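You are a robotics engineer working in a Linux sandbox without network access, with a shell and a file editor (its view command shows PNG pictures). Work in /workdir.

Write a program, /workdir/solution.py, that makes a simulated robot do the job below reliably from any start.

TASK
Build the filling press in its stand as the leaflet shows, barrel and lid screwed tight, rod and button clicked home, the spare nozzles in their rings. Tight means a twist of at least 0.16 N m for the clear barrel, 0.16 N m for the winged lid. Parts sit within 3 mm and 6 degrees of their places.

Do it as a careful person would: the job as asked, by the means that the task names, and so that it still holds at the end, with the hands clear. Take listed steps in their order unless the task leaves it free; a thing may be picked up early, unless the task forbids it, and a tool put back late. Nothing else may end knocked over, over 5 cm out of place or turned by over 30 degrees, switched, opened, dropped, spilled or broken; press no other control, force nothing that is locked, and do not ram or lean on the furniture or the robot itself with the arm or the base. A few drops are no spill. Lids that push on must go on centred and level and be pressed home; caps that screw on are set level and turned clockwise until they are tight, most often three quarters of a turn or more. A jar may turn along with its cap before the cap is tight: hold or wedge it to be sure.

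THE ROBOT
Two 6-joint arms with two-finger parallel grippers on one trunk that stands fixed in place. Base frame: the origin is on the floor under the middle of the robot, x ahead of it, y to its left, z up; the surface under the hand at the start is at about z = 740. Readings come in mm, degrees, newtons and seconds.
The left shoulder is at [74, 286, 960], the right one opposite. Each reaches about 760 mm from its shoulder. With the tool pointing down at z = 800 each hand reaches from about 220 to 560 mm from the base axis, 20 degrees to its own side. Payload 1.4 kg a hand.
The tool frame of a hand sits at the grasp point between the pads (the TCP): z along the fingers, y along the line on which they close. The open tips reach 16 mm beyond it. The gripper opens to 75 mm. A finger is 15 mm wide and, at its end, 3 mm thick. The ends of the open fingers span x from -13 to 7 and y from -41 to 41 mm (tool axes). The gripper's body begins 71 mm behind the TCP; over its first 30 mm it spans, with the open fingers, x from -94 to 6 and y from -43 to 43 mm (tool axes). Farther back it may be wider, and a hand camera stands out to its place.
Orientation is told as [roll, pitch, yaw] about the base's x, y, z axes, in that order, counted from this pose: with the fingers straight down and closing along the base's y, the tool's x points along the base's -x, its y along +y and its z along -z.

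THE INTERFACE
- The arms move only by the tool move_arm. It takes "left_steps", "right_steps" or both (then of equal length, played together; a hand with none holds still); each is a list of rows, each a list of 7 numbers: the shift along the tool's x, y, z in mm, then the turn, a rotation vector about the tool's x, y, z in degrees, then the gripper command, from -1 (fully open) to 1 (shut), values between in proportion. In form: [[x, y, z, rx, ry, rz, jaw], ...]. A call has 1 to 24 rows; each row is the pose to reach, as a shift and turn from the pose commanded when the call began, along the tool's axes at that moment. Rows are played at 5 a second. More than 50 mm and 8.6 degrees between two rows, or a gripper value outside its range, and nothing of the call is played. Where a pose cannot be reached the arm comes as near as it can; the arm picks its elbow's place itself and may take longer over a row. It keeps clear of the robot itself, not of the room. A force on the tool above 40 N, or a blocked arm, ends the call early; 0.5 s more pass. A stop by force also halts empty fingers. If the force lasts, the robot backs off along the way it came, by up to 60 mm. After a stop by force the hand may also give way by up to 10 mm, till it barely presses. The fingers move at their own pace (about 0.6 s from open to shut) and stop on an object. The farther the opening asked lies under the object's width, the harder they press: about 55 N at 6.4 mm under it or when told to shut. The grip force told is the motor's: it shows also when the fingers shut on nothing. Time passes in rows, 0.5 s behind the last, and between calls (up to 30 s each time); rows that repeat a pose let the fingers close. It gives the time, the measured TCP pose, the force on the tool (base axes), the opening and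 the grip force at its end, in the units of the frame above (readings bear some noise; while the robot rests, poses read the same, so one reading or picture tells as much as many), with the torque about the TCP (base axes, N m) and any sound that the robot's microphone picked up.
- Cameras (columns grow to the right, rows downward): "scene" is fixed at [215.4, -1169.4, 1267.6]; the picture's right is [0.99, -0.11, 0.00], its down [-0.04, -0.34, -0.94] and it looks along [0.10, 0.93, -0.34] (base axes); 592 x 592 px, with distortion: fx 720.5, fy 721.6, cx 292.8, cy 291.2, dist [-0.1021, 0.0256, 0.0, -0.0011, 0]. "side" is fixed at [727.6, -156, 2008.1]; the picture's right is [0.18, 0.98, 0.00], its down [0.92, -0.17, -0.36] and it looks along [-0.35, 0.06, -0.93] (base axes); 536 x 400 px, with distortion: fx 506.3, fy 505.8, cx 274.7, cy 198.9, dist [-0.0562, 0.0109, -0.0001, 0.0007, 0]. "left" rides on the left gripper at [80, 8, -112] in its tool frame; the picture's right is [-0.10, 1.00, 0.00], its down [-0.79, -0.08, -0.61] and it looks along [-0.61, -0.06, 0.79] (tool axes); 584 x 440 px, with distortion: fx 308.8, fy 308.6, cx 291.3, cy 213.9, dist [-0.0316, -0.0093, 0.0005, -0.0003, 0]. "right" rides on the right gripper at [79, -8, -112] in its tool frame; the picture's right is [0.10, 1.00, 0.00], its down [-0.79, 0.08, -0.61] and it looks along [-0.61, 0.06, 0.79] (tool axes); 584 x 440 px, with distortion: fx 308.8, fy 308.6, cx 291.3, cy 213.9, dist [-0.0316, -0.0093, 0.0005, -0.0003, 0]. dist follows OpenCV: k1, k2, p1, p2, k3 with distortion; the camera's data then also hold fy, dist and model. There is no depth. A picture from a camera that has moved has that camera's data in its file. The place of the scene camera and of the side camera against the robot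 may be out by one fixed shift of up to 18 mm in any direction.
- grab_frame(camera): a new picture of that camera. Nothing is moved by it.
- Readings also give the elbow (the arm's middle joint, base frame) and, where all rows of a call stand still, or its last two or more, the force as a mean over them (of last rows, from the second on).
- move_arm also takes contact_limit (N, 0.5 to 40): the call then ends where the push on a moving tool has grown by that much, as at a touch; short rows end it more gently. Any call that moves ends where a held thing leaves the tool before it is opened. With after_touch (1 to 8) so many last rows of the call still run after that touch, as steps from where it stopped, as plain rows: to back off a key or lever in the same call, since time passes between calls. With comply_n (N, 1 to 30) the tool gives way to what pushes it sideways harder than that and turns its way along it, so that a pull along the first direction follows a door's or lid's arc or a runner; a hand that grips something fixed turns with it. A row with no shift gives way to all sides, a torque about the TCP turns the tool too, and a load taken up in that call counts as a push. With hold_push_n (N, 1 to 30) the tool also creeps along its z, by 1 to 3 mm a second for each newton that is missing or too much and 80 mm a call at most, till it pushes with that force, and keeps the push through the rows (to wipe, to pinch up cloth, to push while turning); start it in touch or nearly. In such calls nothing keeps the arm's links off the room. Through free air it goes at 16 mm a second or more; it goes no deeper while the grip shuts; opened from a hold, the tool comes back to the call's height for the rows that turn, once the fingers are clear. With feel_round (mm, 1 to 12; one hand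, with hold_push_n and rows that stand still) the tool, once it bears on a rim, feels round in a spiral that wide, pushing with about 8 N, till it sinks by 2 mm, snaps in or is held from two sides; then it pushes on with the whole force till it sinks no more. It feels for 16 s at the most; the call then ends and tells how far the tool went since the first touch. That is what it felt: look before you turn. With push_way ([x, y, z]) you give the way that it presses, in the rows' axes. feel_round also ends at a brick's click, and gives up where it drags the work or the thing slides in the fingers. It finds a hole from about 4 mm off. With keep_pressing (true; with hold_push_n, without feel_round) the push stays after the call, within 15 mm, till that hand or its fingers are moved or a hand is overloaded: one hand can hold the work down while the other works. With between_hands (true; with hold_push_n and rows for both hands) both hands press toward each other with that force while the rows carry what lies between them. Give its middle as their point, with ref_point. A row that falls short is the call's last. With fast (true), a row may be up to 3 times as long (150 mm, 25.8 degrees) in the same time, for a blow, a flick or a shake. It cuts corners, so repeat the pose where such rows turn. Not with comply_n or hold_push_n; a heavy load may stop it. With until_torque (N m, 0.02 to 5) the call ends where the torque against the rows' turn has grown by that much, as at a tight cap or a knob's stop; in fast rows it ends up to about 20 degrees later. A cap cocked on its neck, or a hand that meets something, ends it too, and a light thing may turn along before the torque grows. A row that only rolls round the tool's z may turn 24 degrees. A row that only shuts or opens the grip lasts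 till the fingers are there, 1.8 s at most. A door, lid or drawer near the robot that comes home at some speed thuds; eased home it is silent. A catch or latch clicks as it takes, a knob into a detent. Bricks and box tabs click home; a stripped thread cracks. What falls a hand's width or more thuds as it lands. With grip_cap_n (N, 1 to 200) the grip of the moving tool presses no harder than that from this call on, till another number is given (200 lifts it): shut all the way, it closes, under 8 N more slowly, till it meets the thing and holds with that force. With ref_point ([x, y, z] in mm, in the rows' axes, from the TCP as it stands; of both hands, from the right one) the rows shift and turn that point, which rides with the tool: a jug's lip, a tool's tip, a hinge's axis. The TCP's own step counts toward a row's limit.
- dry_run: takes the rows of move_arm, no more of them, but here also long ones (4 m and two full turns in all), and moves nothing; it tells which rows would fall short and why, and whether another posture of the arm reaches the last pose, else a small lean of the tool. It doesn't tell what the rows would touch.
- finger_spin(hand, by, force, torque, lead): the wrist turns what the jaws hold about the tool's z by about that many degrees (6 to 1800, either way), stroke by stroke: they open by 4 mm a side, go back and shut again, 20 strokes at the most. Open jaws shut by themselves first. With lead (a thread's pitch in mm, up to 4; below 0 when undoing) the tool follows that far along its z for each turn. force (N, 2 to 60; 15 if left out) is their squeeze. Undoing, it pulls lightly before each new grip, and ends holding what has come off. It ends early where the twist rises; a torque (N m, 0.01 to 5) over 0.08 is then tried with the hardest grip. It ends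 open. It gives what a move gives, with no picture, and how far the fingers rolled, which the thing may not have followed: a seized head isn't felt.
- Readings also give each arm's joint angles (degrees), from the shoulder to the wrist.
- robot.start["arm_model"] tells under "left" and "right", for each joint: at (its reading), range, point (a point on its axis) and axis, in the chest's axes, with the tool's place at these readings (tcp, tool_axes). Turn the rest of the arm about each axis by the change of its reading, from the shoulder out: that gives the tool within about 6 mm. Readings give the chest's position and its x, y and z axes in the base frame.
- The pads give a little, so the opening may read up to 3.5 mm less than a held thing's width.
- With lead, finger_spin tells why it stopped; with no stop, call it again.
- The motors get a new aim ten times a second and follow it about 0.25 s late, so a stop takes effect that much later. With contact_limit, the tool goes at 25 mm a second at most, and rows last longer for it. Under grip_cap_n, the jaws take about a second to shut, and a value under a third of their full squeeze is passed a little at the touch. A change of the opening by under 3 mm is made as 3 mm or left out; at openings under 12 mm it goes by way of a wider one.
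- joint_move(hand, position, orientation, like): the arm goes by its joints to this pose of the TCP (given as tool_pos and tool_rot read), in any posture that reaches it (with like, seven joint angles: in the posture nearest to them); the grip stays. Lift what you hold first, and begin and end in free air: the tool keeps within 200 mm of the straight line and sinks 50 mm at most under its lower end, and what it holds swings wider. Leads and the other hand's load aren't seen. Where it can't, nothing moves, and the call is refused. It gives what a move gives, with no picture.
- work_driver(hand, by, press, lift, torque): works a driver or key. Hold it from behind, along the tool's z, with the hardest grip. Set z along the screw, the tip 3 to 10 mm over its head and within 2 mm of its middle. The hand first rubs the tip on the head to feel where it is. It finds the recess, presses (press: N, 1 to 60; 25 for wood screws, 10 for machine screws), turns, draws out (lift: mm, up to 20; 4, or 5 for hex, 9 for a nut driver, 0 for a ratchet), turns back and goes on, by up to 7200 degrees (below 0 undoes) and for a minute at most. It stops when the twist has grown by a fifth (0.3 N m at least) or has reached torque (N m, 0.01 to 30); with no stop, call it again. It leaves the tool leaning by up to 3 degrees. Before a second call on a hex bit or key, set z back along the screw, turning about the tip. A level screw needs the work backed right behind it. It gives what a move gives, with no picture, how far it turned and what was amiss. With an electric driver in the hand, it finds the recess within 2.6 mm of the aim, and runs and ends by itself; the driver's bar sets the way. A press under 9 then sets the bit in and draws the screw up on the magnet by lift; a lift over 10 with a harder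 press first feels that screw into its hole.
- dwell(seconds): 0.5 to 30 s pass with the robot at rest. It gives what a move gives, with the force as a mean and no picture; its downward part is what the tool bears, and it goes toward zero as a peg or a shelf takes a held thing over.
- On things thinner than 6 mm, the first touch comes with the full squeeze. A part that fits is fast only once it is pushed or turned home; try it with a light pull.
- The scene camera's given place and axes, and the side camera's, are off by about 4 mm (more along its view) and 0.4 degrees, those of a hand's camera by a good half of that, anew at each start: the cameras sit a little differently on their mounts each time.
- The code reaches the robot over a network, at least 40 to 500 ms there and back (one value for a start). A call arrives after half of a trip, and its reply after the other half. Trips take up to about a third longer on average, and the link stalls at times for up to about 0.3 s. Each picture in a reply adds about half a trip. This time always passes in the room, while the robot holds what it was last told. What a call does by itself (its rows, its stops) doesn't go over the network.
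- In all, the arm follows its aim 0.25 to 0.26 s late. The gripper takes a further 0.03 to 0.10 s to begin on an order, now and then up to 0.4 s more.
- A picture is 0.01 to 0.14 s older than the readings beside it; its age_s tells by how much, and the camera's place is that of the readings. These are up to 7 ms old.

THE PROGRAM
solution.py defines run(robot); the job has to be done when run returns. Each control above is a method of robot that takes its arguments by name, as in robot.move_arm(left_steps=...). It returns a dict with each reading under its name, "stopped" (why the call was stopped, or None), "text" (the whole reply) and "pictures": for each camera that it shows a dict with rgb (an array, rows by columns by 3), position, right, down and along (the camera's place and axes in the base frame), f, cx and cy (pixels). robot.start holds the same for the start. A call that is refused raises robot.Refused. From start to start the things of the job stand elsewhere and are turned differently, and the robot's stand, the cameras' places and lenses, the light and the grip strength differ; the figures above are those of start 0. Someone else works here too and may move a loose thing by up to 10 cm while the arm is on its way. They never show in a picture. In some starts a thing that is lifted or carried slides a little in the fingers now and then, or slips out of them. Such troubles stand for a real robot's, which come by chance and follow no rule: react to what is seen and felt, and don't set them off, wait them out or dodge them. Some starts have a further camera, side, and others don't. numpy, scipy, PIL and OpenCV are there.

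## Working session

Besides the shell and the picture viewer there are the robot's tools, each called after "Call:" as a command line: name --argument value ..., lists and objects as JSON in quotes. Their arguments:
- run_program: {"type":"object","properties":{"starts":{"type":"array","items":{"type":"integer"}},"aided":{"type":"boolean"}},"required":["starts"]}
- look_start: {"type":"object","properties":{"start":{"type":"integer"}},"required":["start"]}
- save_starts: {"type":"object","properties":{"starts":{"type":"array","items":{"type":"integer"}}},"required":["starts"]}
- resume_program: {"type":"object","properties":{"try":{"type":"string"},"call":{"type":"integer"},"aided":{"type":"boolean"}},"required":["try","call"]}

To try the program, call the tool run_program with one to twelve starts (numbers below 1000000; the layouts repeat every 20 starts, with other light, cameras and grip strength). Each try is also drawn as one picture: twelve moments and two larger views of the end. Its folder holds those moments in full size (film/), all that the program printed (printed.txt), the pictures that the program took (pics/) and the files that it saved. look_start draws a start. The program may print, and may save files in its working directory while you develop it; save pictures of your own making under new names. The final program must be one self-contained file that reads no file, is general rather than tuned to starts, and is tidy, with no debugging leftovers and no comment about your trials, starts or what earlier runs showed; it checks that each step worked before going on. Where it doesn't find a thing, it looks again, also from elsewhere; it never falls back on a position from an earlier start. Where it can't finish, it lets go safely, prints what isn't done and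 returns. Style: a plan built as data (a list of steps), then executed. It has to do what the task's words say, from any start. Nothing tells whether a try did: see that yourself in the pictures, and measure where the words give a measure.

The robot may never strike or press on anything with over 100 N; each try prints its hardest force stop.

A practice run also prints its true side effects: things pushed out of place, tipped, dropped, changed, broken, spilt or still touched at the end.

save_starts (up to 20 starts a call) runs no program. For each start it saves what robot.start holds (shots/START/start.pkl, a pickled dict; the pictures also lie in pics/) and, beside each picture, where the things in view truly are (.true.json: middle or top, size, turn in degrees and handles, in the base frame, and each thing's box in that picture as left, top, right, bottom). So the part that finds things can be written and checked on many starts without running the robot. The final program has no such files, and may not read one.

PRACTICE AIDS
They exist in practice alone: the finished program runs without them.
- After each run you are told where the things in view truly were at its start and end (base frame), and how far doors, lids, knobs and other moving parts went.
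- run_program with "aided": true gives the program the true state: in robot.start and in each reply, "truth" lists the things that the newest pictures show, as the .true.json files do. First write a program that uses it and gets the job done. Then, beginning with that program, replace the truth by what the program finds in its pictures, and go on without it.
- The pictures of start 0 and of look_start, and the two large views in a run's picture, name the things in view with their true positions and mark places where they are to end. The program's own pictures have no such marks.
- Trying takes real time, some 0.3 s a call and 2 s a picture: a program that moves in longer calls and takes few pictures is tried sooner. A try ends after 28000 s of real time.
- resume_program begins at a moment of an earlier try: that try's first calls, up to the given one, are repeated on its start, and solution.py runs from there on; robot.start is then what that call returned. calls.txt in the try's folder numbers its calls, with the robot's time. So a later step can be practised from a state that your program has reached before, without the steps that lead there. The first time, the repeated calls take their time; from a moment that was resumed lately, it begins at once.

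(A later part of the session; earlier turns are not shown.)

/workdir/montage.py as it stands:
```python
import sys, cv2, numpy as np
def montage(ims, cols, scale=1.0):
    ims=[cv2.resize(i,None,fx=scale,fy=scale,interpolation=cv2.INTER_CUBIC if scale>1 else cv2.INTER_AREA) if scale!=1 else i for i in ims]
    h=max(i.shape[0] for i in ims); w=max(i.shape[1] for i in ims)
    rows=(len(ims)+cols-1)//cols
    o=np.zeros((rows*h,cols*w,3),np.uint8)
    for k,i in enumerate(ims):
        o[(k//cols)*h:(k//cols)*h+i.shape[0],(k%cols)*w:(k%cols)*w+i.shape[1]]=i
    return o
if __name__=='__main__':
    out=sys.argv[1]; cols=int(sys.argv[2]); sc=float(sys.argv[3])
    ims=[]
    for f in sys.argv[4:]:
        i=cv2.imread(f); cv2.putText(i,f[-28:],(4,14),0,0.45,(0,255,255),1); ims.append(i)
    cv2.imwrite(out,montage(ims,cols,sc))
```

```bash
cd /workdir; cat src/b_shapes.py; cat src/c_views.py; cat dev.py
```

```text
# ---------------------------------------------------------------- shapes and their edges

EDGE_SPACING = 1.5


def line_points(a, b, spacing=EDGE_SPACING):
    """Points along a line, each with the line's direction."""
    count = max(1, int(length(b - a) / spacing))
    points = a + (b - a) * ((np.arange(count) + 0.5) / count)[:, None]
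    return np.c_[points, np.tile(unit(b - a), (count, 1))]


def circle_points(radius, height, x=0.0):
    a = np.linspace(0, 2 * np.pi, max(12, int(2 * np.pi * radius / EDGE_SPACING)), endpoint=False) + 0.01
    return np.c_[x + radius * np.cos(a), radius * np.sin(a), np.full(len(a), height), -np.sin(a), np.cos(a), 0 * a]


class Lathe:
    """A solid turned about an upright axis; its profile of (radius, height) runs anticlockwise."""
    CELL = 0.1

    def __init__(self, profile, x=0.0):
        self.profile, self.centre = np.array(profile, float), X * x
        self.low = self.profile[:, 1].min() - 1
        cells = (self.profile - [0, self.low]) / self.CELL
        self.section = np.zeros(np.ceil(cells.max(0))[::-1].astype(int) + 10, np.uint8)
        cv2.fillPoly(self.section, [np.round(cells * 16).astype(np.int32)], 1, shift=4)

    def contains(self, p):
        r = np.hypot(p[..., 0] - self.centre[0], p[..., 1]) / self.CELL + 0.5
        h = (p[..., 2] - self.low) / self.CELL + 0.5
        rows, columns = self.section.shape
        return self.section[np.clip(h, 0, rows - 1).astype(int), np.minimum(r, columns - 1).astype(int)] > 0

    def edges(self):
        return np.concatenate([circle_points(r, h, self.centre[0]) for r, h in self.profile if r > 0])

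    def outline(self, eye):
        """The lines along which the rising walls turn away from the eye, each with its outward normal."""
        eye, lines = eye - self.centre, []
        for (r0, h0), (r1, h1) in zip(self.profile, np.roll(self.profile, -1, 0)):
            if h1 - h0 < 1 or min(r0, r1) <= 0:
                continue
            slope = (r1 - r0) / (h1 - h0)
            cosine = (r0 + slope * (eye[2] - h0)) / max(length(eye[:2]), 1e-6)
            if abs(cosine) < 1:
                for sign in (-1, 1):
                    out = turn_z(bearing(eye) + sign * np.degrees(np.arccos(cosine)))[:, 0]
                    line = line_points(self.centre + out * r0 + Z * h0, self.centre + out * r1 + Z * h1)
                    lines.append(np.c_[line, np.tile(out, (len(line), 1))])
        return lines


class Hull:
    """A convex solid."""

    def __init__(self, corners):
        self.hull = ConvexHull(np.array(corners, float))
        self.planes = np.unique(self.hull.equations.round(5), axis=0)

    def contains(self, p):
        return self.distance(p) < 0

    def distance(self, p):
        return (p @ self.planes[:, :3].T + self.planes[:, 3]).max(-1)

    def edges(self):
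        hull, lines = self.hull, []
        for i, neighbours in enumerate(hull.neighbors):
            for k, j in enumerate(neighbours):
                if j > i and hull.equations[i, :3] @ hull.equations[j, :3] < 0.99:
                    lines.append(line_points(*hull.points[np.delete(hull.simplices[i], k)]))
        return np.concatenate(lines)

    def outline(self, eye):
        return []


def prism(outline, low, high):
    return Hull([(x, y, z) for x, y in outline for z in (low, high)])


def box(xs, ys, zs):
    return Hull(list(itertools.product(xs, ys, zs)))


def hexagon(across, x=0.0):
    """Two of its flats face along x."""
    return [turn_z(30 + 60 * k)[:2, 0] * across / np.sqrt(3) + [x, 0] for k in range(6)]


def cylinder(radius, low, high, x=0.0):
    return Lathe([(0, low), (radius, low), (radius, high), (0, high)], x)


class Shape:
    """Solids less holes, with painted marks; it tells which of its edges an eye can see."""
    SIGHT_STEPS = np.r_[0.4, np.arange(1, 16, 1.0), np.arange(16, 60, 2.0), np.arange(60, 130, 4.0)]

    def __init__(self, solids, holes=(), marks=(), clear=False):
        self.solids, self.holes, self.clear = solids, holes, clear
        edges = np.concatenate([s.edges() for s in (*solids, *holes)])
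        across = unit(np.cross(edges[:, 3:], [0.37, 0.61, 0.7]))
        angles = np.radians(np.arange(7, 360, 15.0))[:, None, None]
        around = np.cos(angles) * across + np.sin(angles) * np.cross(edges[:, 3:], across)
        inside = self.contains(edges[:, :3] + 0.7 * around)
        share = inside.mean(0)
        outward = -unit((around * inside[..., None]).sum(0))
        sharp = (share > 0.1) & (share < 0.9) & (abs(share - 0.5) > 0.08)
        painted = [np.c_[mark, np.tile(Z, (len(mark), 1))] for mark in marks]
        self.edges = np.concatenate([np.c_[edges, outward][sharp], *painted])
        self.low, self.high = self.edges[:, :3].min(0), self.edges[:, :3].max(0)
        self.centre, self.radius = (self.low + self.high) / 2, length(self.high - self.low) / 2

    def contains(self, p):
        inside = np.any([s.contains(p) for s in self.solids], 0)
        return inside & ~np.any([h.contains(p) for h in self.holes], 0) if self.holes else inside

    def hides(self, points, eye):
        """Which of the points, given in this shape's frame, it covers from the eye."""
        hidden = np.zeros(len(points), bool)
        if self.clear:
            return hidden
        way = unit(eye - points)
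        with np.errstate(divide="ignore", invalid="ignore"):
            a, b = (self.low - 1 - points) / way, (self.high + 1 - points) / way
        enter, leave = np.maximum(np.minimum(a, b).max(1), 0), np.maximum(a, b).min(1)
        crossing = np.nonzero(leave > enter)[0]
        if len(crossing):
            steps = self.SIGHT_STEPS[self.SIGHT_STEPS < (leave - enter)[crossing].max() + 4]
            samples = points[crossing, None] + way[crossing, None] * (enter[crossing, None] + steps)[..., None]
            hidden[crossing] = self.contains(samples).any(1)
        return hidden

    def visible_edges(self, pose, eye, blockers=()):
        """Rows of point and direction, in this shape's frame; blockers are pairs of shape and pose."""
        own_eye = pose.inverse(eye)
        edges = np.concatenate([self.edges] + [line for s in self.solids for line in s.outline(own_eye)])
        lifted = edges[:, :3] + 0.25 * edges[:, 6:]
        shown = ~self.hides(lifted, own_eye)
        for shape, place in blockers:
            shown[shown] = ~shape.hides((place.inverse * pose)(lifted[shown]), place.inverse(eye))
        return edges[shown, :6]


# ---------------------------------------------------------------- pictures and fitting shapes to them

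class View:
    """A picture and the pose of its camera; blockers are the shapes known to stand in its way."""

    def __init__(self, picture):
        self.rgb = np.ascontiguousarray(picture["rgb"])
        self.focal = np.array([picture["f"], picture.get("fy", picture["f"])], float)
        self.middle = np.array([picture["cx"], picture["cy"]], float)
        self.lens = np.array(picture.get("dist", np.zeros(5)), float)
        axes = np.array([picture["right"], picture["down"], picture["along"]], float).T
        self.told = self.camera = Pose(picture["position"], Rotation.from_matrix(axes).as_matrix())
        self.size = np.array(self.rgb.shape[1::-1])
        self.blockers = []
        self.tone = self.toned(self.rgb)
        slopes = np.linalg.norm(self.tone[::3, 2::3][:, :-1] - self.tone[::3, :-2:3][:, :-1], axis=2) / 2
        self.grain = max(float(np.percentile(slopes, 40)), 0.35)

    @staticmethod
    def toned(rgb):
        return 100 * np.log(cv2.GaussianBlur(rgb.astype(np.float32), (0, 0), 0.7) + 35)

    def project(self, points):
        """Pixels of points in the base frame; those behind the camera land far outside the picture."""
        p = self.camera.inverse(points)
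        depth = np.maximum(p[..., 2], 1e-3)
        x, y = p[..., 0] / depth, p[..., 1] / depth
        k1, k2, p1, p2, k3 = self.lens
        r2 = np.minimum(x * x + y * y, 2.0)
        gain = 1 + r2 * (k1 + r2 * (k2 + r2 * k3))
        xc, yc = np.clip(x, -2, 2), np.clip(y, -2, 2)
        bent = np.stack([x * gain + 2 * p1 * xc * yc + p2 * (r2 + 2 * xc * xc),
                         y * gain + 2 * p2 * xc * yc + p1 * (r2 + 2 * yc * yc)], -1)
        return np.clip(bent * self.focal + self.middle, -1e4, 1e4)

    def straightened(self, pixels):
        """Pixels as the slopes of their rays in the camera's frame."""
        matrix = np.array([[self.focal[0], 0, self.middle[0]], [0, self.focal[1], self.middle[1]], [0, 0, 1]])
        return cv2.undistortPoints(np.array(pixels, float).reshape(-1, 1, 2), matrix, self.lens).reshape(-1, 2)

    def rays(self, pixels):
        slopes = self.straightened(pixels)
        return unit(np.c_[slopes, np.ones(len(slopes))]) @ self.camera.rot.T

    def shows(self, pixels, border=2):
        return ((pixels >= border) & (pixels <= self.size - 1 - border)).all(-1)

    def sample(self, image, pixels):
        """Values of the image at an array of pixels (rows by columns by 2)."""
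        return cv2.remap(image, pixels.astype(np.float32), None, cv2.INTER_LINEAR, borderMode=cv2.BORDER_REPLICATE)

    def trace(self, edges, pose):
        """Where edges lie in the picture, and their normals there."""
        pixels = self.project(pose(edges[:, :3]))
        along = unit(self.project(pose(edges[:, :3] + 0.2 * edges[:, 3:])) - pixels)
        return pixels, along[:, ::-1] * [1, -1]

    def contrast(self, pixels, normals, offsets):
        """How sharply the colour changes along each normal at each offset, in units of the grain."""
        points = pixels[:, None] + normals[:, None] * offsets[None, :, None]
        across, along = 0.75 * normals[:, None], normals[:, None, ::-1] * [1, -1]
        change = sum(self.sample(self.tone, points + across + k * along) -
                     self.sample(self.tone, points - across + k * along) for k in (-1.2, 0, 1.2))
        return np.linalg.norm(change, axis=2) / (4.5 * self.grain)

    def nearest_edges(self, pixels, normals, reach):
        """The offset of the likeliest edge along each normal, and a weight that is 0 where there is none."""
        offsets = np.arange(-np.ceil(reach) - 1, np.ceil(reach) + 1.01, 0.5)
        strength = self.contrast(pixels, normals, offsets)
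        left, mid, right = strength[:, :-2], strength[:, 1:-1], strength[:, 2:]
        merit = np.where((mid >= left) & (mid > right) & (mid > 1.8), mid / (mid + 6), 0)
        best = (merit * np.exp(-(offsets[1:-1] / reach) ** 2)).argmax(1)
        rows = np.arange(len(best))
        a, b, c = left[rows, best], mid[rows, best], right[rows, best]
        offset = offsets[1:-1][best] + 0.25 * np.clip((c - a) / np.maximum(2 * b - a - c, 1e-6), -1, 1)
        return offset, np.minimum(merit[rows, best] * 2, 1)


@dataclass
class Fit:
    pose: Pose
    match: float = 0.0       # share of the visible edges that were found in the pictures
    count: int = 0           # number of visible edge points
    spread: np.ndarray = field(default_factory=lambda: np.full(6, np.inf))


def shown_edges(shape, pose, view, blockers=()):
    edges = shape.visible_edges(pose, view.camera.pos, [*view.blockers, *blockers])
    return edges[view.shows(view.project(pose(edges[:, :3])), 3)]


def edge_score(view, edges, pose):
    """How well the edges lie on colour changes in the picture, from 0 to 1."""
    if len(edges) == 0:
        return 0.0
    strength = view.contrast(*view.trace(edges, pose), np.zeros(1))
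    return float((strength ** 2 / (strength ** 2 + 25)).mean())


def fit_shape(shape, pose, views, leeway, axes=np.eye(3), blockers=(), reach=4.0, prior=None):
    """Moves the shape onto the edges in the views.

    leeway tells how far it may lie from the prior pose along and about the given axes.
    """
    prior = prior or pose
    frame = block_diag(axes, axes)
    stiffness = frame @ np.diag(1 / np.square(leeway)) @ frame.T
    fit, shown = Fit(pose), []
    for k, radius in enumerate(np.r_[np.geomspace(reach, 1.5, 5), 1.5, 1.5]):
        if k in (0, 3):
            shown = [(view, shown_edges(shape, pose, view, blockers)) for view in views]
            shown = [(view, edges) for view, edges in shown if len(edges) >= 8]
        if not shown:
            return Fit(pose)
        normal, slope, found = stiffness.copy(), stiffness @ pose.step_to(prior), []
        for view, edges in shown:
            pixels, normals = view.trace(edges, pose)
            offset, weight = view.nearest_edges(pixels, normals, radius)
            found.append((weight > 0) & (abs(offset) < 1.0))
            points = pose(edges[:, :3])
            pull = np.stack([((view.project(points + 0.1 * axis) - pixels) * normals).sum(1) * 10 for axis in (X, Y, Z)], 1)
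            rows = np.c_[pull, np.radians(np.cross(points - pose.pos, pull))]
            weight = weight / (1 + (offset / (0.4 * radius)) ** 2) / max(1.0, len(edges) / 200)
            normal += rows.T @ (rows * weight[:, None])
            slope += rows.T @ (offset * weight)
        covariance = np.linalg.inv(normal)
        pose = pose.moved(covariance @ slope)
        found = np.concatenate(found)
        fit = Fit(pose, float(found.mean()), len(found), np.sqrt(np.diag(covariance)))
    return fit


import glob,pickle,os,sys
_src=''.join(open(f).read() for f in sorted(glob.glob('/workdir/src/[a-y]_*.py')))
exec(compile(_src,'sol','exec'))
from montage import montage
np.set_printoptions(linewidth=200,suppress=True,precision=2)
def overlay(view,items,scale=3,pad=25,flip=True,gamma=0.7,crop=True):
    pts=[view.project(p(shown_edges(s,p,view,[i for i in items if i[0] is not s or i[1] is not p])[:,:3])) for s,p in items]
    a=np.concatenate(pts) if crop else np.zeros((0,2))
    if len(a): lo=np.maximum(a.min(0)-pad,0).astype(int); hi=np.minimum(a.max(0)+pad,view.size).astype(int)
    else: lo=np.zeros(2,int); hi=view.size
    im=view.rgb[lo[1]:hi[1],lo[0]:hi[0],::-1]; im=(255*(im/255.)**gamma).astype(np.uint8)
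    im=cv2.resize(im,None,fx=scale,fy=scale,interpolation=cv2.INTER_CUBIC)
    for k,P in enumerate(pts):
        for u in P:
            c=tuple(np.round(((u-lo)+.5)*scale-.5).astype(int).tolist()); cv2.circle(im,c,1 if scale>=3 else 0,[(255,0,0),(255,255,0),(255,0,255),(0,255,255)][k%4],-1)
    return cv2.rotate(im,cv2.ROTATE_180) if flip else im
def fitto(im,w,h):
    s=min(w/im.shape[1],h/im.shape[0]); return cv2.resize(im,None,fx=s,fy=s,interpolation=cv2.INTER_AREA)
```

```bash
cd /workdir; cat kin.py lib1.py lib2.py sfm.py t3.py montage.py; cat solution.py | tail -30
```

```text
import numpy as np, cv2, pickle
from scipy.spatial.transform import Rotation as Rot
R0=np.diag([-1.,1.,-1.])
def rpy2R(r): return Rot.from_euler('xyz',r,degrees=True).as_matrix()@R0
def R2rpy(R): return Rot.from_matrix(R@R0.T).as_euler('xyz',degrees=True)
def rx(a): c,s=np.cos(np.radians(a)),np.sin(np.radians(a)); return np.array([[1,0,0],[0,c,-s],[0,s,c]])
def ry(a): c,s=np.cos(np.radians(a)),np.sin(np.radians(a)); return np.array([[c,0,s],[0,1,0],[-s,0,c]])
def rz(a): c,s=np.cos(np.radians(a)),np.sin(np.radians(a)); return np.array([[c,-s,0],[s,c,0],[0,0,1]])
SG={'left':1,'right':-1}
LO=np.array([-148,-88,2,-88,2,-118.]); HI=np.array([173,118,175,88,178,118.])
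def fk(side,q,pts=False):
    s=SG[side]
    R=rz(-s*q[0]); p=np.array([60,300*s,960.])+R@[20,0,0]; P=[p]
    R=R@ry(q[1]); p=p+R@[0,0,264]; P.append(p)
    R=R@ry(q[2]); p=p+R@[-60,0,245]; P.append(p)
    R=R@ry(q[3]); p=p+R@[0,0,74]; P.append(p)
    R=R@rx(-s*(q[4]-90))@rz(-s*q[5]); p=p+R@[44.2,0,166.3]; P.append(p)
    return (p,R,P) if pts else (p,R)
def ik(side,p,R):
    s=SG[side]
    w=np.asarray(p,float)-R@[44.2,0,166.3]-[60,300*s,960.]
    a=np.degrees(np.arctan2(w[1],w[0])); M=rz(-a)@R
    # M = ry(t) rx(b) rz(c)
    b=np.degrees(np.arcsin(np.clip(-M[1,2],-1,1))); t=np.degrees(np.arctan2(M[0,2],M[2,2]))%360; c=np.degrees(np.arctan2(M[1,0],M[1,1]))
    r=np.hypot(w[0],w[1])-20-74*np.sin(np.radians(t)); z=w[2]-74*np.cos(np.radians(t))
    l1,l2=264,np.hypot(245,60); d=np.hypot(r,z)
    ce=(d*d-l1*l1-l2*l2)/(2*l1*l2)
    if abs(ce)>1: return None
    e=np.arccos(ce); q2=np.degrees(np.arctan2(r,z)-np.arctan2(l2*np.sin(e),l1+l2*np.cos(e)))
    q3=np.degrees(e+np.arctan2(60,245))
    return np.array([-s*a,q2,q3,t-q2-q3,90-s*b,-s*c])
def margin(q):
    if q is None: return -99
    lo=LO.copy(); lo[2]=22
    return min((q-lo).min(),(HI-q).min())
def q6(j): return np.array([j[0],j[1],j[3],j[4],j[5],j[6]],float)
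def q7(q): return [float(v) for v in (q[0],q[1],0,q[2],q[3],q[4],q[5])]
def toolR(head,tilt): return rz(head)@ry(-tilt)@R0
LOG=[]
def jm(robot,side,p,R):
    q=ik(side,p,R)
    if margin(q)<1: print('unreach',side,p); return None
    try:
        o=robot.joint_move(hand=side,position=[float(v) for v in p],orientation=[float(v) for v in R2rpy(R)],like=q7(q))
    except robot.Refused as e:
        print('refused',e); return None
    if o['stopped']: print('stopped',o['stopped'])
    return o
def snap(robot,cam,tag=''):
    g=robot.grab_frame(camera=cam)
    LOG.append((tag,cam,g)); return g
def save(name='log.pkl'):
    pickle.dump(LOG,open(name,'wb'))
np.set_printoptions(linewidth=200,suppress=True,precision=2)
def rv(R): return Rot.from_matrix(R).as_rotvec(degrees=True)
def rm(v): return Rot.from_rotvec(v,degrees=True).as_matrix()
class Arm:
    def __init__(s,robot,side):
        s.r=robot; s.side=side; s.jaw=-1; s.take(robot.start); s.cp,s.cR=s.p.copy(),s.R.copy()
    def take(s,o):
        s.o=o; s.p=np.array(o[s.side+'_tool_pos'],float); s.R=rpy2R(o[s.side+'_tool_rot']); s.q=q6(o[s.side+'_joint angles']); s.f=np.array(o[s.side+'_ft_force']); s.t=np.array(o[s.side+'_torque']); s.w=o[s.side+'_grip_width']
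    def jm(s,p,R):
        o=jm(s.r,s.side,p,R); s.take(o); s.cp,s.cR=np.array(p,float),R
    def go(s,p,R=None,jaw=None,step=30,rstep=7,hold=0,**kw):
        p=np.array(p,float); R=s.cR if R is None else R
        jaw=s.jaw if jaw is None else jaw
        while True:
            d=s.cR.T@(p-s.cp); v=rv(s.cR.T@R)
            n=int(max(1,np.ceil(np.linalg.norm(d)/step),np.ceil(np.linalg.norm(v)/rstep)))
            m=min(n,24-hold)
            rows=[[*map(float,d*k/n),*map(float,v*k/n),float(jaw)] for k in range(1,m+1)]
            if m==n: rows+= [rows[-1]]*hold
            o=s.r.move_arm(**{s.side+'_steps':rows},**kw); s.take(o)
            s.cp=s.cp+s.cR@d*m/n; s.cR=s.cR@rm(v*m/n); s.jaw=jaw
            if o['stopped']: s.cp,s.cR=s.p.copy(),s.R.copy()
            if m==n or o['stopped']: return o
    def rep(s,tag=''):
        print(tag,'cmd',s.cp,'err',s.p-s.cp,rv(s.R@s.cR.T),'dq',s.q-ik(s.side,s.cp,s.cR),'F',s.f,s.t,'w',s.w,s.o['stopped'] or '')
from kin import *
import scipy.sparse as sp, scipy.sparse.linalg as spl
def und(p,uv):
    K=np.array([[p['f'],0,p['cx']],[0,p['fy'],p['cy']],[0,0,1]])
    return cv2.undistortPoints(np.asarray(uv,np.float64).reshape(-1,1,2),K,np.array(p['dist'],float)).reshape(-1,2)
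def camR(p):
    R=np.array([p['right'],p['down'],p['along']]).T; u,_,v=np.linalg.svd(R); return u@v
def feats(p,mask):
    g=cv2.cvtColor(p['rgb'],cv2.COLOR_RGB2GRAY)
    s=cv2.SIFT_create(1500,contrastThreshold=0.02,enable_precise_upscale=True)
    k,d=s.detectAndCompute(g,mask)
    if d is None: return np.zeros((0,2)),np.zeros((0,128),np.float32)
    d=np.sqrt(d/d.sum(1,keepdims=True))
    return und(p,[x.pt for x in k]),d
def tri(C,D):
    A=np.eye(3)[None]-D[:,:,None]*D[:,None,:]
    return np.linalg.solve(A.sum(0)+1e-9*np.eye(3),np.einsum('nij,nj->i',A,C))
def tracks(P,F):
    par={}
    def find(a):
        while par.setdefault(a,a)!=a: a=par[a]
        return a
    for i in range(len(P)):
        for j in range(i):
            if min(len(F[i][0]),len(F[j][0]))<10: continue
            S=F[i][1]@F[j][1].T; d=np.sqrt(np.maximum(2-2*S,0))
            b=d.argmin(1); s2=np.partition(d,1,axis=1)[:,1]
            a=np.nonzero((d.min(1)<0.75*s2)&(d.argmin(0)[b]==np.arange(len(b))))[0]; b=b[a]
            if len(a)<12: continue
            x1=F[i][0][a]; x2=F[j][0][b]
            D1=np.c_[x1,np.ones(len(a))]@camR(P[i]).T; D2=np.c_[x2,np.ones(len(a))]@camR(P[j]).T
            t=P[i]['position']-P[j]['position']; n=np.cross(D1,t); n/=np.linalg.norm(n,axis=1)[:,None]
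            ok=abs((n*D2).sum(1))/np.linalg.norm(D2,axis=1)<0.2
            a,b,x1,x2=a[ok],b[ok],x1[ok],x2[ok]
            if len(a)<12: continue
            E,m=cv2.findEssentialMat(x1,x2,np.eye(3),cv2.USAC_MAGSAC,0.999,1.0/308)
            if m is None or m.sum()<12: continue
            for u,v in zip(a[m.ravel()>0],b[m.ravel()>0]): par[find((i,u))]=find((j,v))
    G={}
    for k in list(par): G.setdefault(find(k),[]).append(k)
    return [g for g in G.values() if len(g)>=3 and len({i for i,_ in g})==len(g)]
def skew(v):
    S=np.zeros(v.shape[:-1]+(3,3)); S[...,0,1]=-v[...,2];S[...,0,2]=v[...,1];S[...,1,0]=v[...,2];S[...,1,2]=-v[...,0];S[...,2,0]=-v[...,1];S[...,2,1]=v[...,0]; return S
def ba(C,R,X,ci,pi,xy,C0,R0_,Xfix=None,it=30,sc=(20,0.1)):
    nc,npt=len(C),len(X)
    for k in range(it):
        d=X[pi]-C[ci]; Y=np.einsum('nji,nj->ni',R[ci],d); z=np.maximum(Y[:,2],20)
        r=(Y[:,:2]/z[:,None]-xy)*308; e=np.linalg.norm(r,axis=1)
        c=max(0.7,20*0.7**k); w=1/np.sqrt(1+(e/c)**2)/0.4
        Jp=np.zeros((len(z),2,3)); Jp[:,0,0]=Jp[:,1,1]=308/z; Jp[:,:,2]=-308*Y[:,:2]/z[:,None]**2
        JX=Jp@R[ci].transpose(0,2,1)*w[:,None,None]; JC=np.concatenate([-JX,JX@skew(d)],2)
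        n=len(z); rows=np.repeat(np.arange(2*n),9)
        cols=np.concatenate([ci[:,None]*6+np.arange(6),nc*6+pi[:,None]*3+np.arange(3)],1)[:,None,:].repeat(2,1).ravel()
        J=sp.csr_matrix((np.concatenate([JC,JX],2).ravel(),(rows,cols)),shape=(2*n,nc*6+npt*3))
        H=(J.T@J); g=J.T@(r*w[:,None]).ravel()
        pw=np.r_[np.tile([1/sc[0]**2]*3+[1/sc[1]**2]*3,nc),np.full(npt*3,1e-5)]
        pr=np.r_[np.c_[C-C0,Rot.from_matrix(R@R0_.transpose(0,2,1)).as_rotvec()].ravel(),np.zeros(npt*3)]
        if Xfix:
            for i,(x,s) in Xfix.items(): pw[nc*6+i*3:nc*6+i*3+3]=1/np.array(s)**2; pr[nc*6+i*3:nc*6+i*3+3]=X[i]-x
        dx=-spl.spsolve((H+sp.diags(pw)).tocsc(),g+pw*pr)
        dc=dx[:nc*6].reshape(-1,6); C=C+dc[:,:3]; R=Rot.from_rotvec(dc[:,3:]).as_matrix()@R; X=X+dx[nc*6:].reshape(-1,3)
    return C,R,X,e
from sfm import *
import sys
np.set_printoptions(linewidth=200,suppress=True,precision=2)
def rm(v): return Rot.from_rotvec(v,degrees=True).as_matrix()
def rv(R): return Rot.from_matrix(R).as_rotvec(degrees=True)
d=sys.argv[1]
L=pickle.load(open(d+'/log.pkl','rb'))
P=[g['pictures'][c] for o,c,g in L]
C,R,X,ci,pi,xy,e=pickle.load(open(d+'/ba.pkl','rb'))
ok=e<1.5; ci,pi,xy=ci[ok],pi[ok],xy[ok]
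TP=np.array([o[c+'_tool_pos'] for o,c,g in L]); TR=np.array([rpy2R(o[c+'_tool_rot']) for o,c,g in L])
mount={};Q=np.zeros((len(L),6))
for s in SG:
    I=[i for i in range(len(L)) if L[i][1]==s]
    A=np.concatenate([np.c_[TR[i],np.eye(3)] for i in I]); b=np.concatenate([P[i]['position']-TP[i] for i in I])
    x=np.linalg.lstsq(A,b,rcond=None)[0]; print(s,x,(A@x-b).std())
    mR=Rot.from_matrix([TR[i].T@camR(P[i]) for i in I]).mean().as_matrix(); mount[s]=(x[:3],mR)
    for i in I:
        Rt=camR(P[i])@mR.T; Q[i]=ik(s,P[i]['position']-x[3:]-Rt@x[:3],Rt)
def grav(s,q):
    p,Rt,Pp=fk(s,q,True); a=rz(-SG[s]*q[0]); 
    ms=[(0.5*(Pp[0]+Pp[1]),1.2),(0.5*(Pp[1]+Pp[2]),1.0),(0.5*(Pp[2]+Pp[3]),0.45),(Pp[3]+Rt[:,2]*50,0.9)]
    ax=a[:,1]; t=[0]
    for k in range(3): t.append(sum(np.cross(c-Pp[k],[0,0,-9.81e-3*m])@ax for c,m in ms[k:]))
    ax5=-SG[s]*(a@ry(q[1]+q[2]+q[3]))[:,0]
    t.append(np.cross(ms[3][0]-Pp[3],[0,0,-9.81e-3*.9])@ax5); t.append(0)
    return np.array(t)
G=np.array([grav(l[1],q) for l,q in zip(L,Q)]); G0=G-G.mean(0)
MV=np.sign(np.diff(Q,axis=0,prepend=Q[:1]))
NP=24
def pose(i,y,dq):
    s=L[i][1]
    p,Rt=fk(s,Q[i]+y[:6]+y[12:18]*G0[i]+y[18:24]*MV[i]+dq)
    return p+Rt@(mount[s][0]+y[6:9]),Rt@rm(y[9:12])@mount[s][1]
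def solve(sig,sd,X,it=10):
    N=len(L); th=np.zeros(2*NP+6*N); X=X.copy(); S=np.r_[sig,sig,np.tile(sd,N)]
    for k in range(it):
        A=np.zeros((6*N,len(th))); Cc=np.zeros((N,3)); Rc=np.zeros((N,3,3))
        for i in range(N):
            o=NP*(L[i][1]=='left'); idx=np.r_[o:o+NP,2*NP+6*i:2*NP+6*i+6]; y=th[idx]
            Cc[i],Rc[i]=pose(i,y[:NP],y[NP:])
            for j in range(NP):
                if 12<=j<18: A[6*i:6*i+6,idx[j]]=A[6*i:6*i+6,idx[j-12]]*G0[i,j-12]; continue
                if 18<=j: A[6*i:6*i+6,idx[j]]=A[6*i:6*i+6,idx[j-18]]*MV[i,j-18]; continue
                z=y.copy(); z[j]+=.01; c2,r2=pose(i,z[:NP],z[NP:]); A[6*i:6*i+6,idx[j]]=np.r_[c2-Cc[i],np.radians(rv(r2@Rc[i].T))]/.01
            A[6*i:6*i+6,idx[NP:]]=A[6*i:6*i+6,idx[:6]]
        dd=X[pi]-Cc[ci]; Y=np.einsum('nji,nj->ni',Rc[ci],dd); z=np.maximum(Y[:,2],20)
        r=(Y[:,:2]/z[:,None]-xy)*308; e=np.linalg.norm(r,axis=1)
        c=max(0.6,30*0.4**k); w=1/np.sqrt(1+(e/c)**2)/0.4
        Jp=np.zeros((len(z),2,3)); Jp[:,0,0]=Jp[:,1,1]=308/z; Jp[:,:,2]=-308*Y[:,:2]/z[:,None]**2
        JX=Jp@Rc[ci].transpose(0,2,1)*w[:,None,None]; JC=np.concatenate([-JX,JX@skew(dd)],2); rw=r*w[:,None]
        V=np.zeros((len(X),3,3))+1e-6*np.eye(3); np.add.at(V,pi,JX.transpose(0,2,1)@JX); gx=np.zeros((len(X),3)); np.add.at(gx,pi,np.einsum('nij,ni->nj',JX,rw))
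        U=np.zeros((N,6,6)); np.add.at(U,ci,JC.transpose(0,2,1)@JC); gc=np.zeros((N,6)); np.add.at(gc,ci,np.einsum('nij,ni->nj',JC,rw))
        W=np.zeros((N,6,len(X),3)); W[ci,:,pi]=JC.transpose(0,2,1)@JX; Vi=np.linalg.inv(V)
        WV=np.einsum('apj,pjk->apk',W.reshape(6*N,-1,3),Vi).reshape(6*N,-1); W=W.reshape(6*N,-1)
        import scipy.linalg as sl
        H=sl.block_diag(*U)-WV@W.T; g=gc.ravel()-WV@gx.ravel()
        Ht=A.T@H@A+np.diag(1/S**2)
        dt=-np.linalg.solve(Ht,A.T@g+th/S**2); th+=dt
        X-=np.einsum('pij,pj->pi',Vi,gx+(W.T@(A@dt)).reshape(-1,3))
    n=np.bincount(ci,minlength=N)
    print('median',np.median(e).round(3),'cost',np.log1p((e/.6)**2).sum().round(1),'dq rms',th[2*NP:].reshape(-1,6)[n>60].std(0))
    sdv=np.sqrt(np.diag(np.linalg.inv(Ht)))
    print(th[:NP]);print(th[NP:2*NP]); print('sd',sdv[:NP])
    return th,X,Cc,Rc
base=[1,1,1,3,3,3,2.3,2.3,2.3,.25,.25,.25]
for g,b,sd in ((1e-4,1e-4,1e-4),(2,1e-4,1e-4),(2,.3,1e-4),(2,.3,.1)):
    print(g,b,sd); th,X2,Cc,Rc=solve(np.r_[base,[g]*6,[b]*6],[sd]*6,X)
pickle.dump((th,X2,Cc,Rc),open(d+'/ba2.pkl','wb'))
import sys, cv2, numpy as np
def montage(ims, cols, scale=1.0):
    ims=[cv2.resize(i,None,fx=scale,fy=scale,interpolation=cv2.INTER_CUBIC if scale>1 else cv2.INTER_AREA) if scale!=1 else i for i in ims]
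    h=max(i.shape[0] for i in ims); w=max(i.shape[1] for i in ims)
    rows=(len(ims)+cols-1)//cols
    o=np.zeros((rows*h,cols*w,3),np.uint8)
    for k,i in enumerate(ims):
        o[(k//cols)*h:(k//cols)*h+i.shape[0],(k%cols)*w:(k%cols)*w+i.shape[1]]=i
    return o
if __name__=='__main__':
    out=sys.argv[1]; cols=int(sys.argv[2]); sc=float(sys.argv[3])
    ims=[]
    for f in sys.argv[4:]:
        i=cv2.imread(f); cv2.putText(i,f[-28:],(4,14),0,0.45,(0,255,255),1); ims.append(i)
    cv2.imwrite(out,montage(ims,cols,sc))
            s.cp=s.cp+s.cR@d*m/n; s.cR=s.cR@rm(v*m/n); s.jaw=jaw
            if o['stopped']: s.cp,s.cR=s.p.copy(),s.R.copy()
            if m==n or o['stopped']: return o
    def rep(s,tag=''):
        print(tag,'cmd',s.cp,'err',s.p-s.cp,rv(s.R@s.cR.T),'dq',s.q-ik(s.side,s.cp,s.cR),'F',s.f,s.t,'w',s.w,s.o['stopped'] or '')
def run(robot):
    L=Arm(robot,'left'); A=Arm(robot,'right')
    L.jm([300,330,1000],toolR(0,0))
    T={t['name']:np.array(t['centre']) for t in robot.start['truth']}
    def view(X,n,p,hd,t):
        p=np.array(p,float); R=toolR(hd,t)
        if margin(ik(X.side,p,R))<2 or margin(ik(X.side,p+[0,0,110],R))<2: print('no',n); return
        X.jm(p+[0,0,110],R); X.go(p,R,step=20); X.take(robot.dwell(seconds=1)); snap(robot,X.side,X.o); LOG[-1][2]['name']=n; X.go(p+[0,0,110],R)
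    view(A,'piston',[520,-180,792],10,42)
    view(A,'clear barrel',[520,-270,812],-20,45)
    view(A,'clear barrel',[520,-270,812],50,35)
    view(A,'nozzle ring',[365,-215,788],30,42)
    view(A,'thumb button',[335,0,792],70,45)
    view(A,'thumb button',[340,10,790],60,55)
    view(A,'press stand',[450,-80,820],10,45)
    view(A,'press stand',[450,-10,820],10,45)
    view(A,'press stand',[440,-70,820],70,45)
    view(A,'winged lid',[235,-270,795],70,38)
    view(A,'winged lid',[235,-290,795],-70,38)
    view(A,'plunger rod',[235,-30,880],80,45)
    A.jm([300,-330,1000],toolR(0,0))
    view(L,'yellow nozzle',[370,180,802],-50,48)
    view(L,'green nozzle',[440,100,802],-10,52)
    view(L,'press stand',[455,-10,820],-50,48)
    save()
```

View /workdir/start0/pics/000_scene.png

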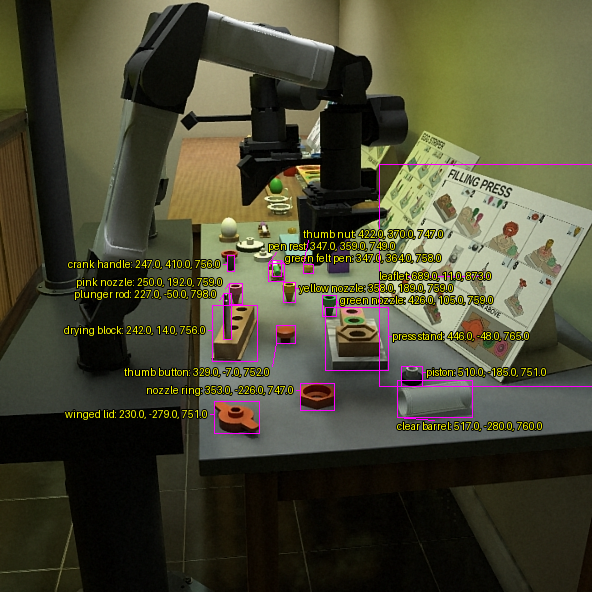

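```bash
cd /workdir; ls v | head -80; cat shots/0/pics/000_scene.true.json | head -c 5000; ls shots/0 shots/0/pics
```

```text
a.png
b.png
mask_left.png
mask_right.png
{"time_s": 0.0, "things": [{"name": "press stand", "centre": [446.0, -48.0, 765.0], "size": [180.0, 90.0, 50.0], "yaw": 84.0, "tilt": 0, "foot_top_z": [740.0, 790.0], "box": [325, 307, 388, 370]}, {"name": "nozzle ring", "centre": [353.0, -226.0, 747.0], "size": [50.0, 58.0, 15.0], "yaw": -128.0, "tilt": 0, "foot_top_z": [740.0, 755.0], "box": [300, 383, 334, 410]}, {"name": "pink nozzle", "centre": [250.0, 192.0, 759.0], "size": [27.0, 27.0, 38.0], "yaw": -4.0, "tilt": 0, "foot_top_z": [740.0, 778.0], "box": [229, 283, 242, 304]}, {"name": "yellow nozzle", "centre": [358.0, 189.0, 759.0], "size": [27.0, 27.0, 38.0], "yaw": 24.0, "tilt": 0, "foot_top_z": [740.0, 778.0], "box": [283, 282, 295, 302]}, {"name": "green nozzle", "centre": [426.0, 105.0, 759.0], "size": [27.0, 27.0, 38.0], "yaw": -93.0, "tilt": 0, "foot_top_z": [740.0, 778.0], "box": [322, 295, 336, 316]}, {"name": "piston", "centre": [510.0, -185.0, 751.0], "size": [34.0, 34.0, 23.0], "yaw": -85.0, "tilt": 0, "foot_top_z": [740.0, 763.0], "box": [401, 366, 422, 386]}, {"name": "clear barrel", "centre": [517.0, -280.0, 760.0], "size": [41.0, 41.0, 100.0], "yaw": -174.0, "tilt": 90, "foot_top_z": [740.0, 781.0], "box": [397, 380, 472, 417]}, {"name": "plunger rod", "centre": [227.0, -50.0, 798.0], "size": [12.0, 12.0, 108.0], "yaw": -103.0, "tilt": 0, "foot_top_z": [744.0, 852.0], "box": [223, 293, 231, 339]}, {"name": "winged lid", "centre": [230.0, -279.0, 751.0], "size": [92.0, 49.0, 23.0], "yaw": 124.0, "tilt": 0, "foot_top_z": [740.0, 763.0], "box": [214, 401, 259, 433]}, {"name": "thumb button", "centre": [329.0, -7.0, 752.0], "size": [34.0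, 34.0, 25.0], "yaw": 128.0, "tilt": 0, "foot_top_z": [740.0, 765.0], "box": [276, 325, 295, 343]}, {"name": "drying block", "centre": [242.0, 14.0, 756.0], "size": [176.0, 50.0, 32.0], "yaw": -103.0, "tilt": 0, "foot_top_z": [740.0, 772.0], "box": [212, 305, 257, 361]}, {"name": "green felt pen", "centre": [347.0, 364.0, 758.0], "size": [90.0, 14.0, 14.0], "yaw": -90.0, "tilt": 0, "foot_top_z": [751.0, 765.0], "box": [272, 260, 281, 276]}, {"name": "leaflet", "centre": [689.0, 11.0, 873.0], "size": [420.0, 193.0, 265.0], "yaw": -76.0, "tilt": 0, "foot_top_z": [740.0, 1005.0], "box": [379, 164, 598, 386]}, {"name": "pen rest", "centre": [347.0, 359.0, 749.0], "size": [80.0, 28.0, 18.0], "yaw": -90.0, "tilt": 0, "foot_top_z": [740.0, 758.0], "box": [268, 263, 284, 281]}, {"name": "thumb nut", "centre": [422.0, 370.0, 747.0], "size": [24.0, 24.0, 15.0], "yaw": -90.0, "tilt": 0, "foot_top_z": [740.0, 755.0], "box": [303, 264, 313, 273]}, {"name": "crank handle", "centre": [247.0, 410.0, 756.0], "size": [16.0, 16.0, 33.0], "yaw": -90.0, "tilt": 0, "foot_top_z": [740.0, 773.0], "box": [227, 255, 234, 271]}]}shots/0:
pics
start.pkl

shots/0/pics:
000_left.json
000_left.png
000_left.true.json
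000_right.json
000_right.png
000_right.true.json
000_scene.json
000_scene.png
000_scene.true.json
000_side.json
000_side.png
000_side.true.json
```

```bash
cd /workdir; cat > t5.py <<'E'
from dev import *
TH={'right':np.array([0.15,1.65,-1.05,0.35,0.71,-4.43,1.94,-1.03,-0.51,0.12,-0.18,-0.01]),'left':np.array([0.58,0.99,0.35,-1.8,0.25,-2.91,-4.46,0.96,4.52,-0.13,-0.09,-0.01])}
L=pickle.load(open('runs/011_start0/log.pkl','rb'))
ims=[]
for i,(o,c,g) in enumerate(L):
    im=cv2.rotate(g['pictures'][c]['rgb'][:,:,::-1].copy(),cv2.ROTATE_180)
    im=(255*(im/255.)**0.7).astype(np.uint8)
    cv2.putText(im,f"{i} {g['name']}",(4,14),0,0.5,(0,255,255),1); ims.append(im)
cv2.imwrite('v/a.png',montage(ims,4,0.8))
E
python3 t5.py
```

```text
(no output)
```

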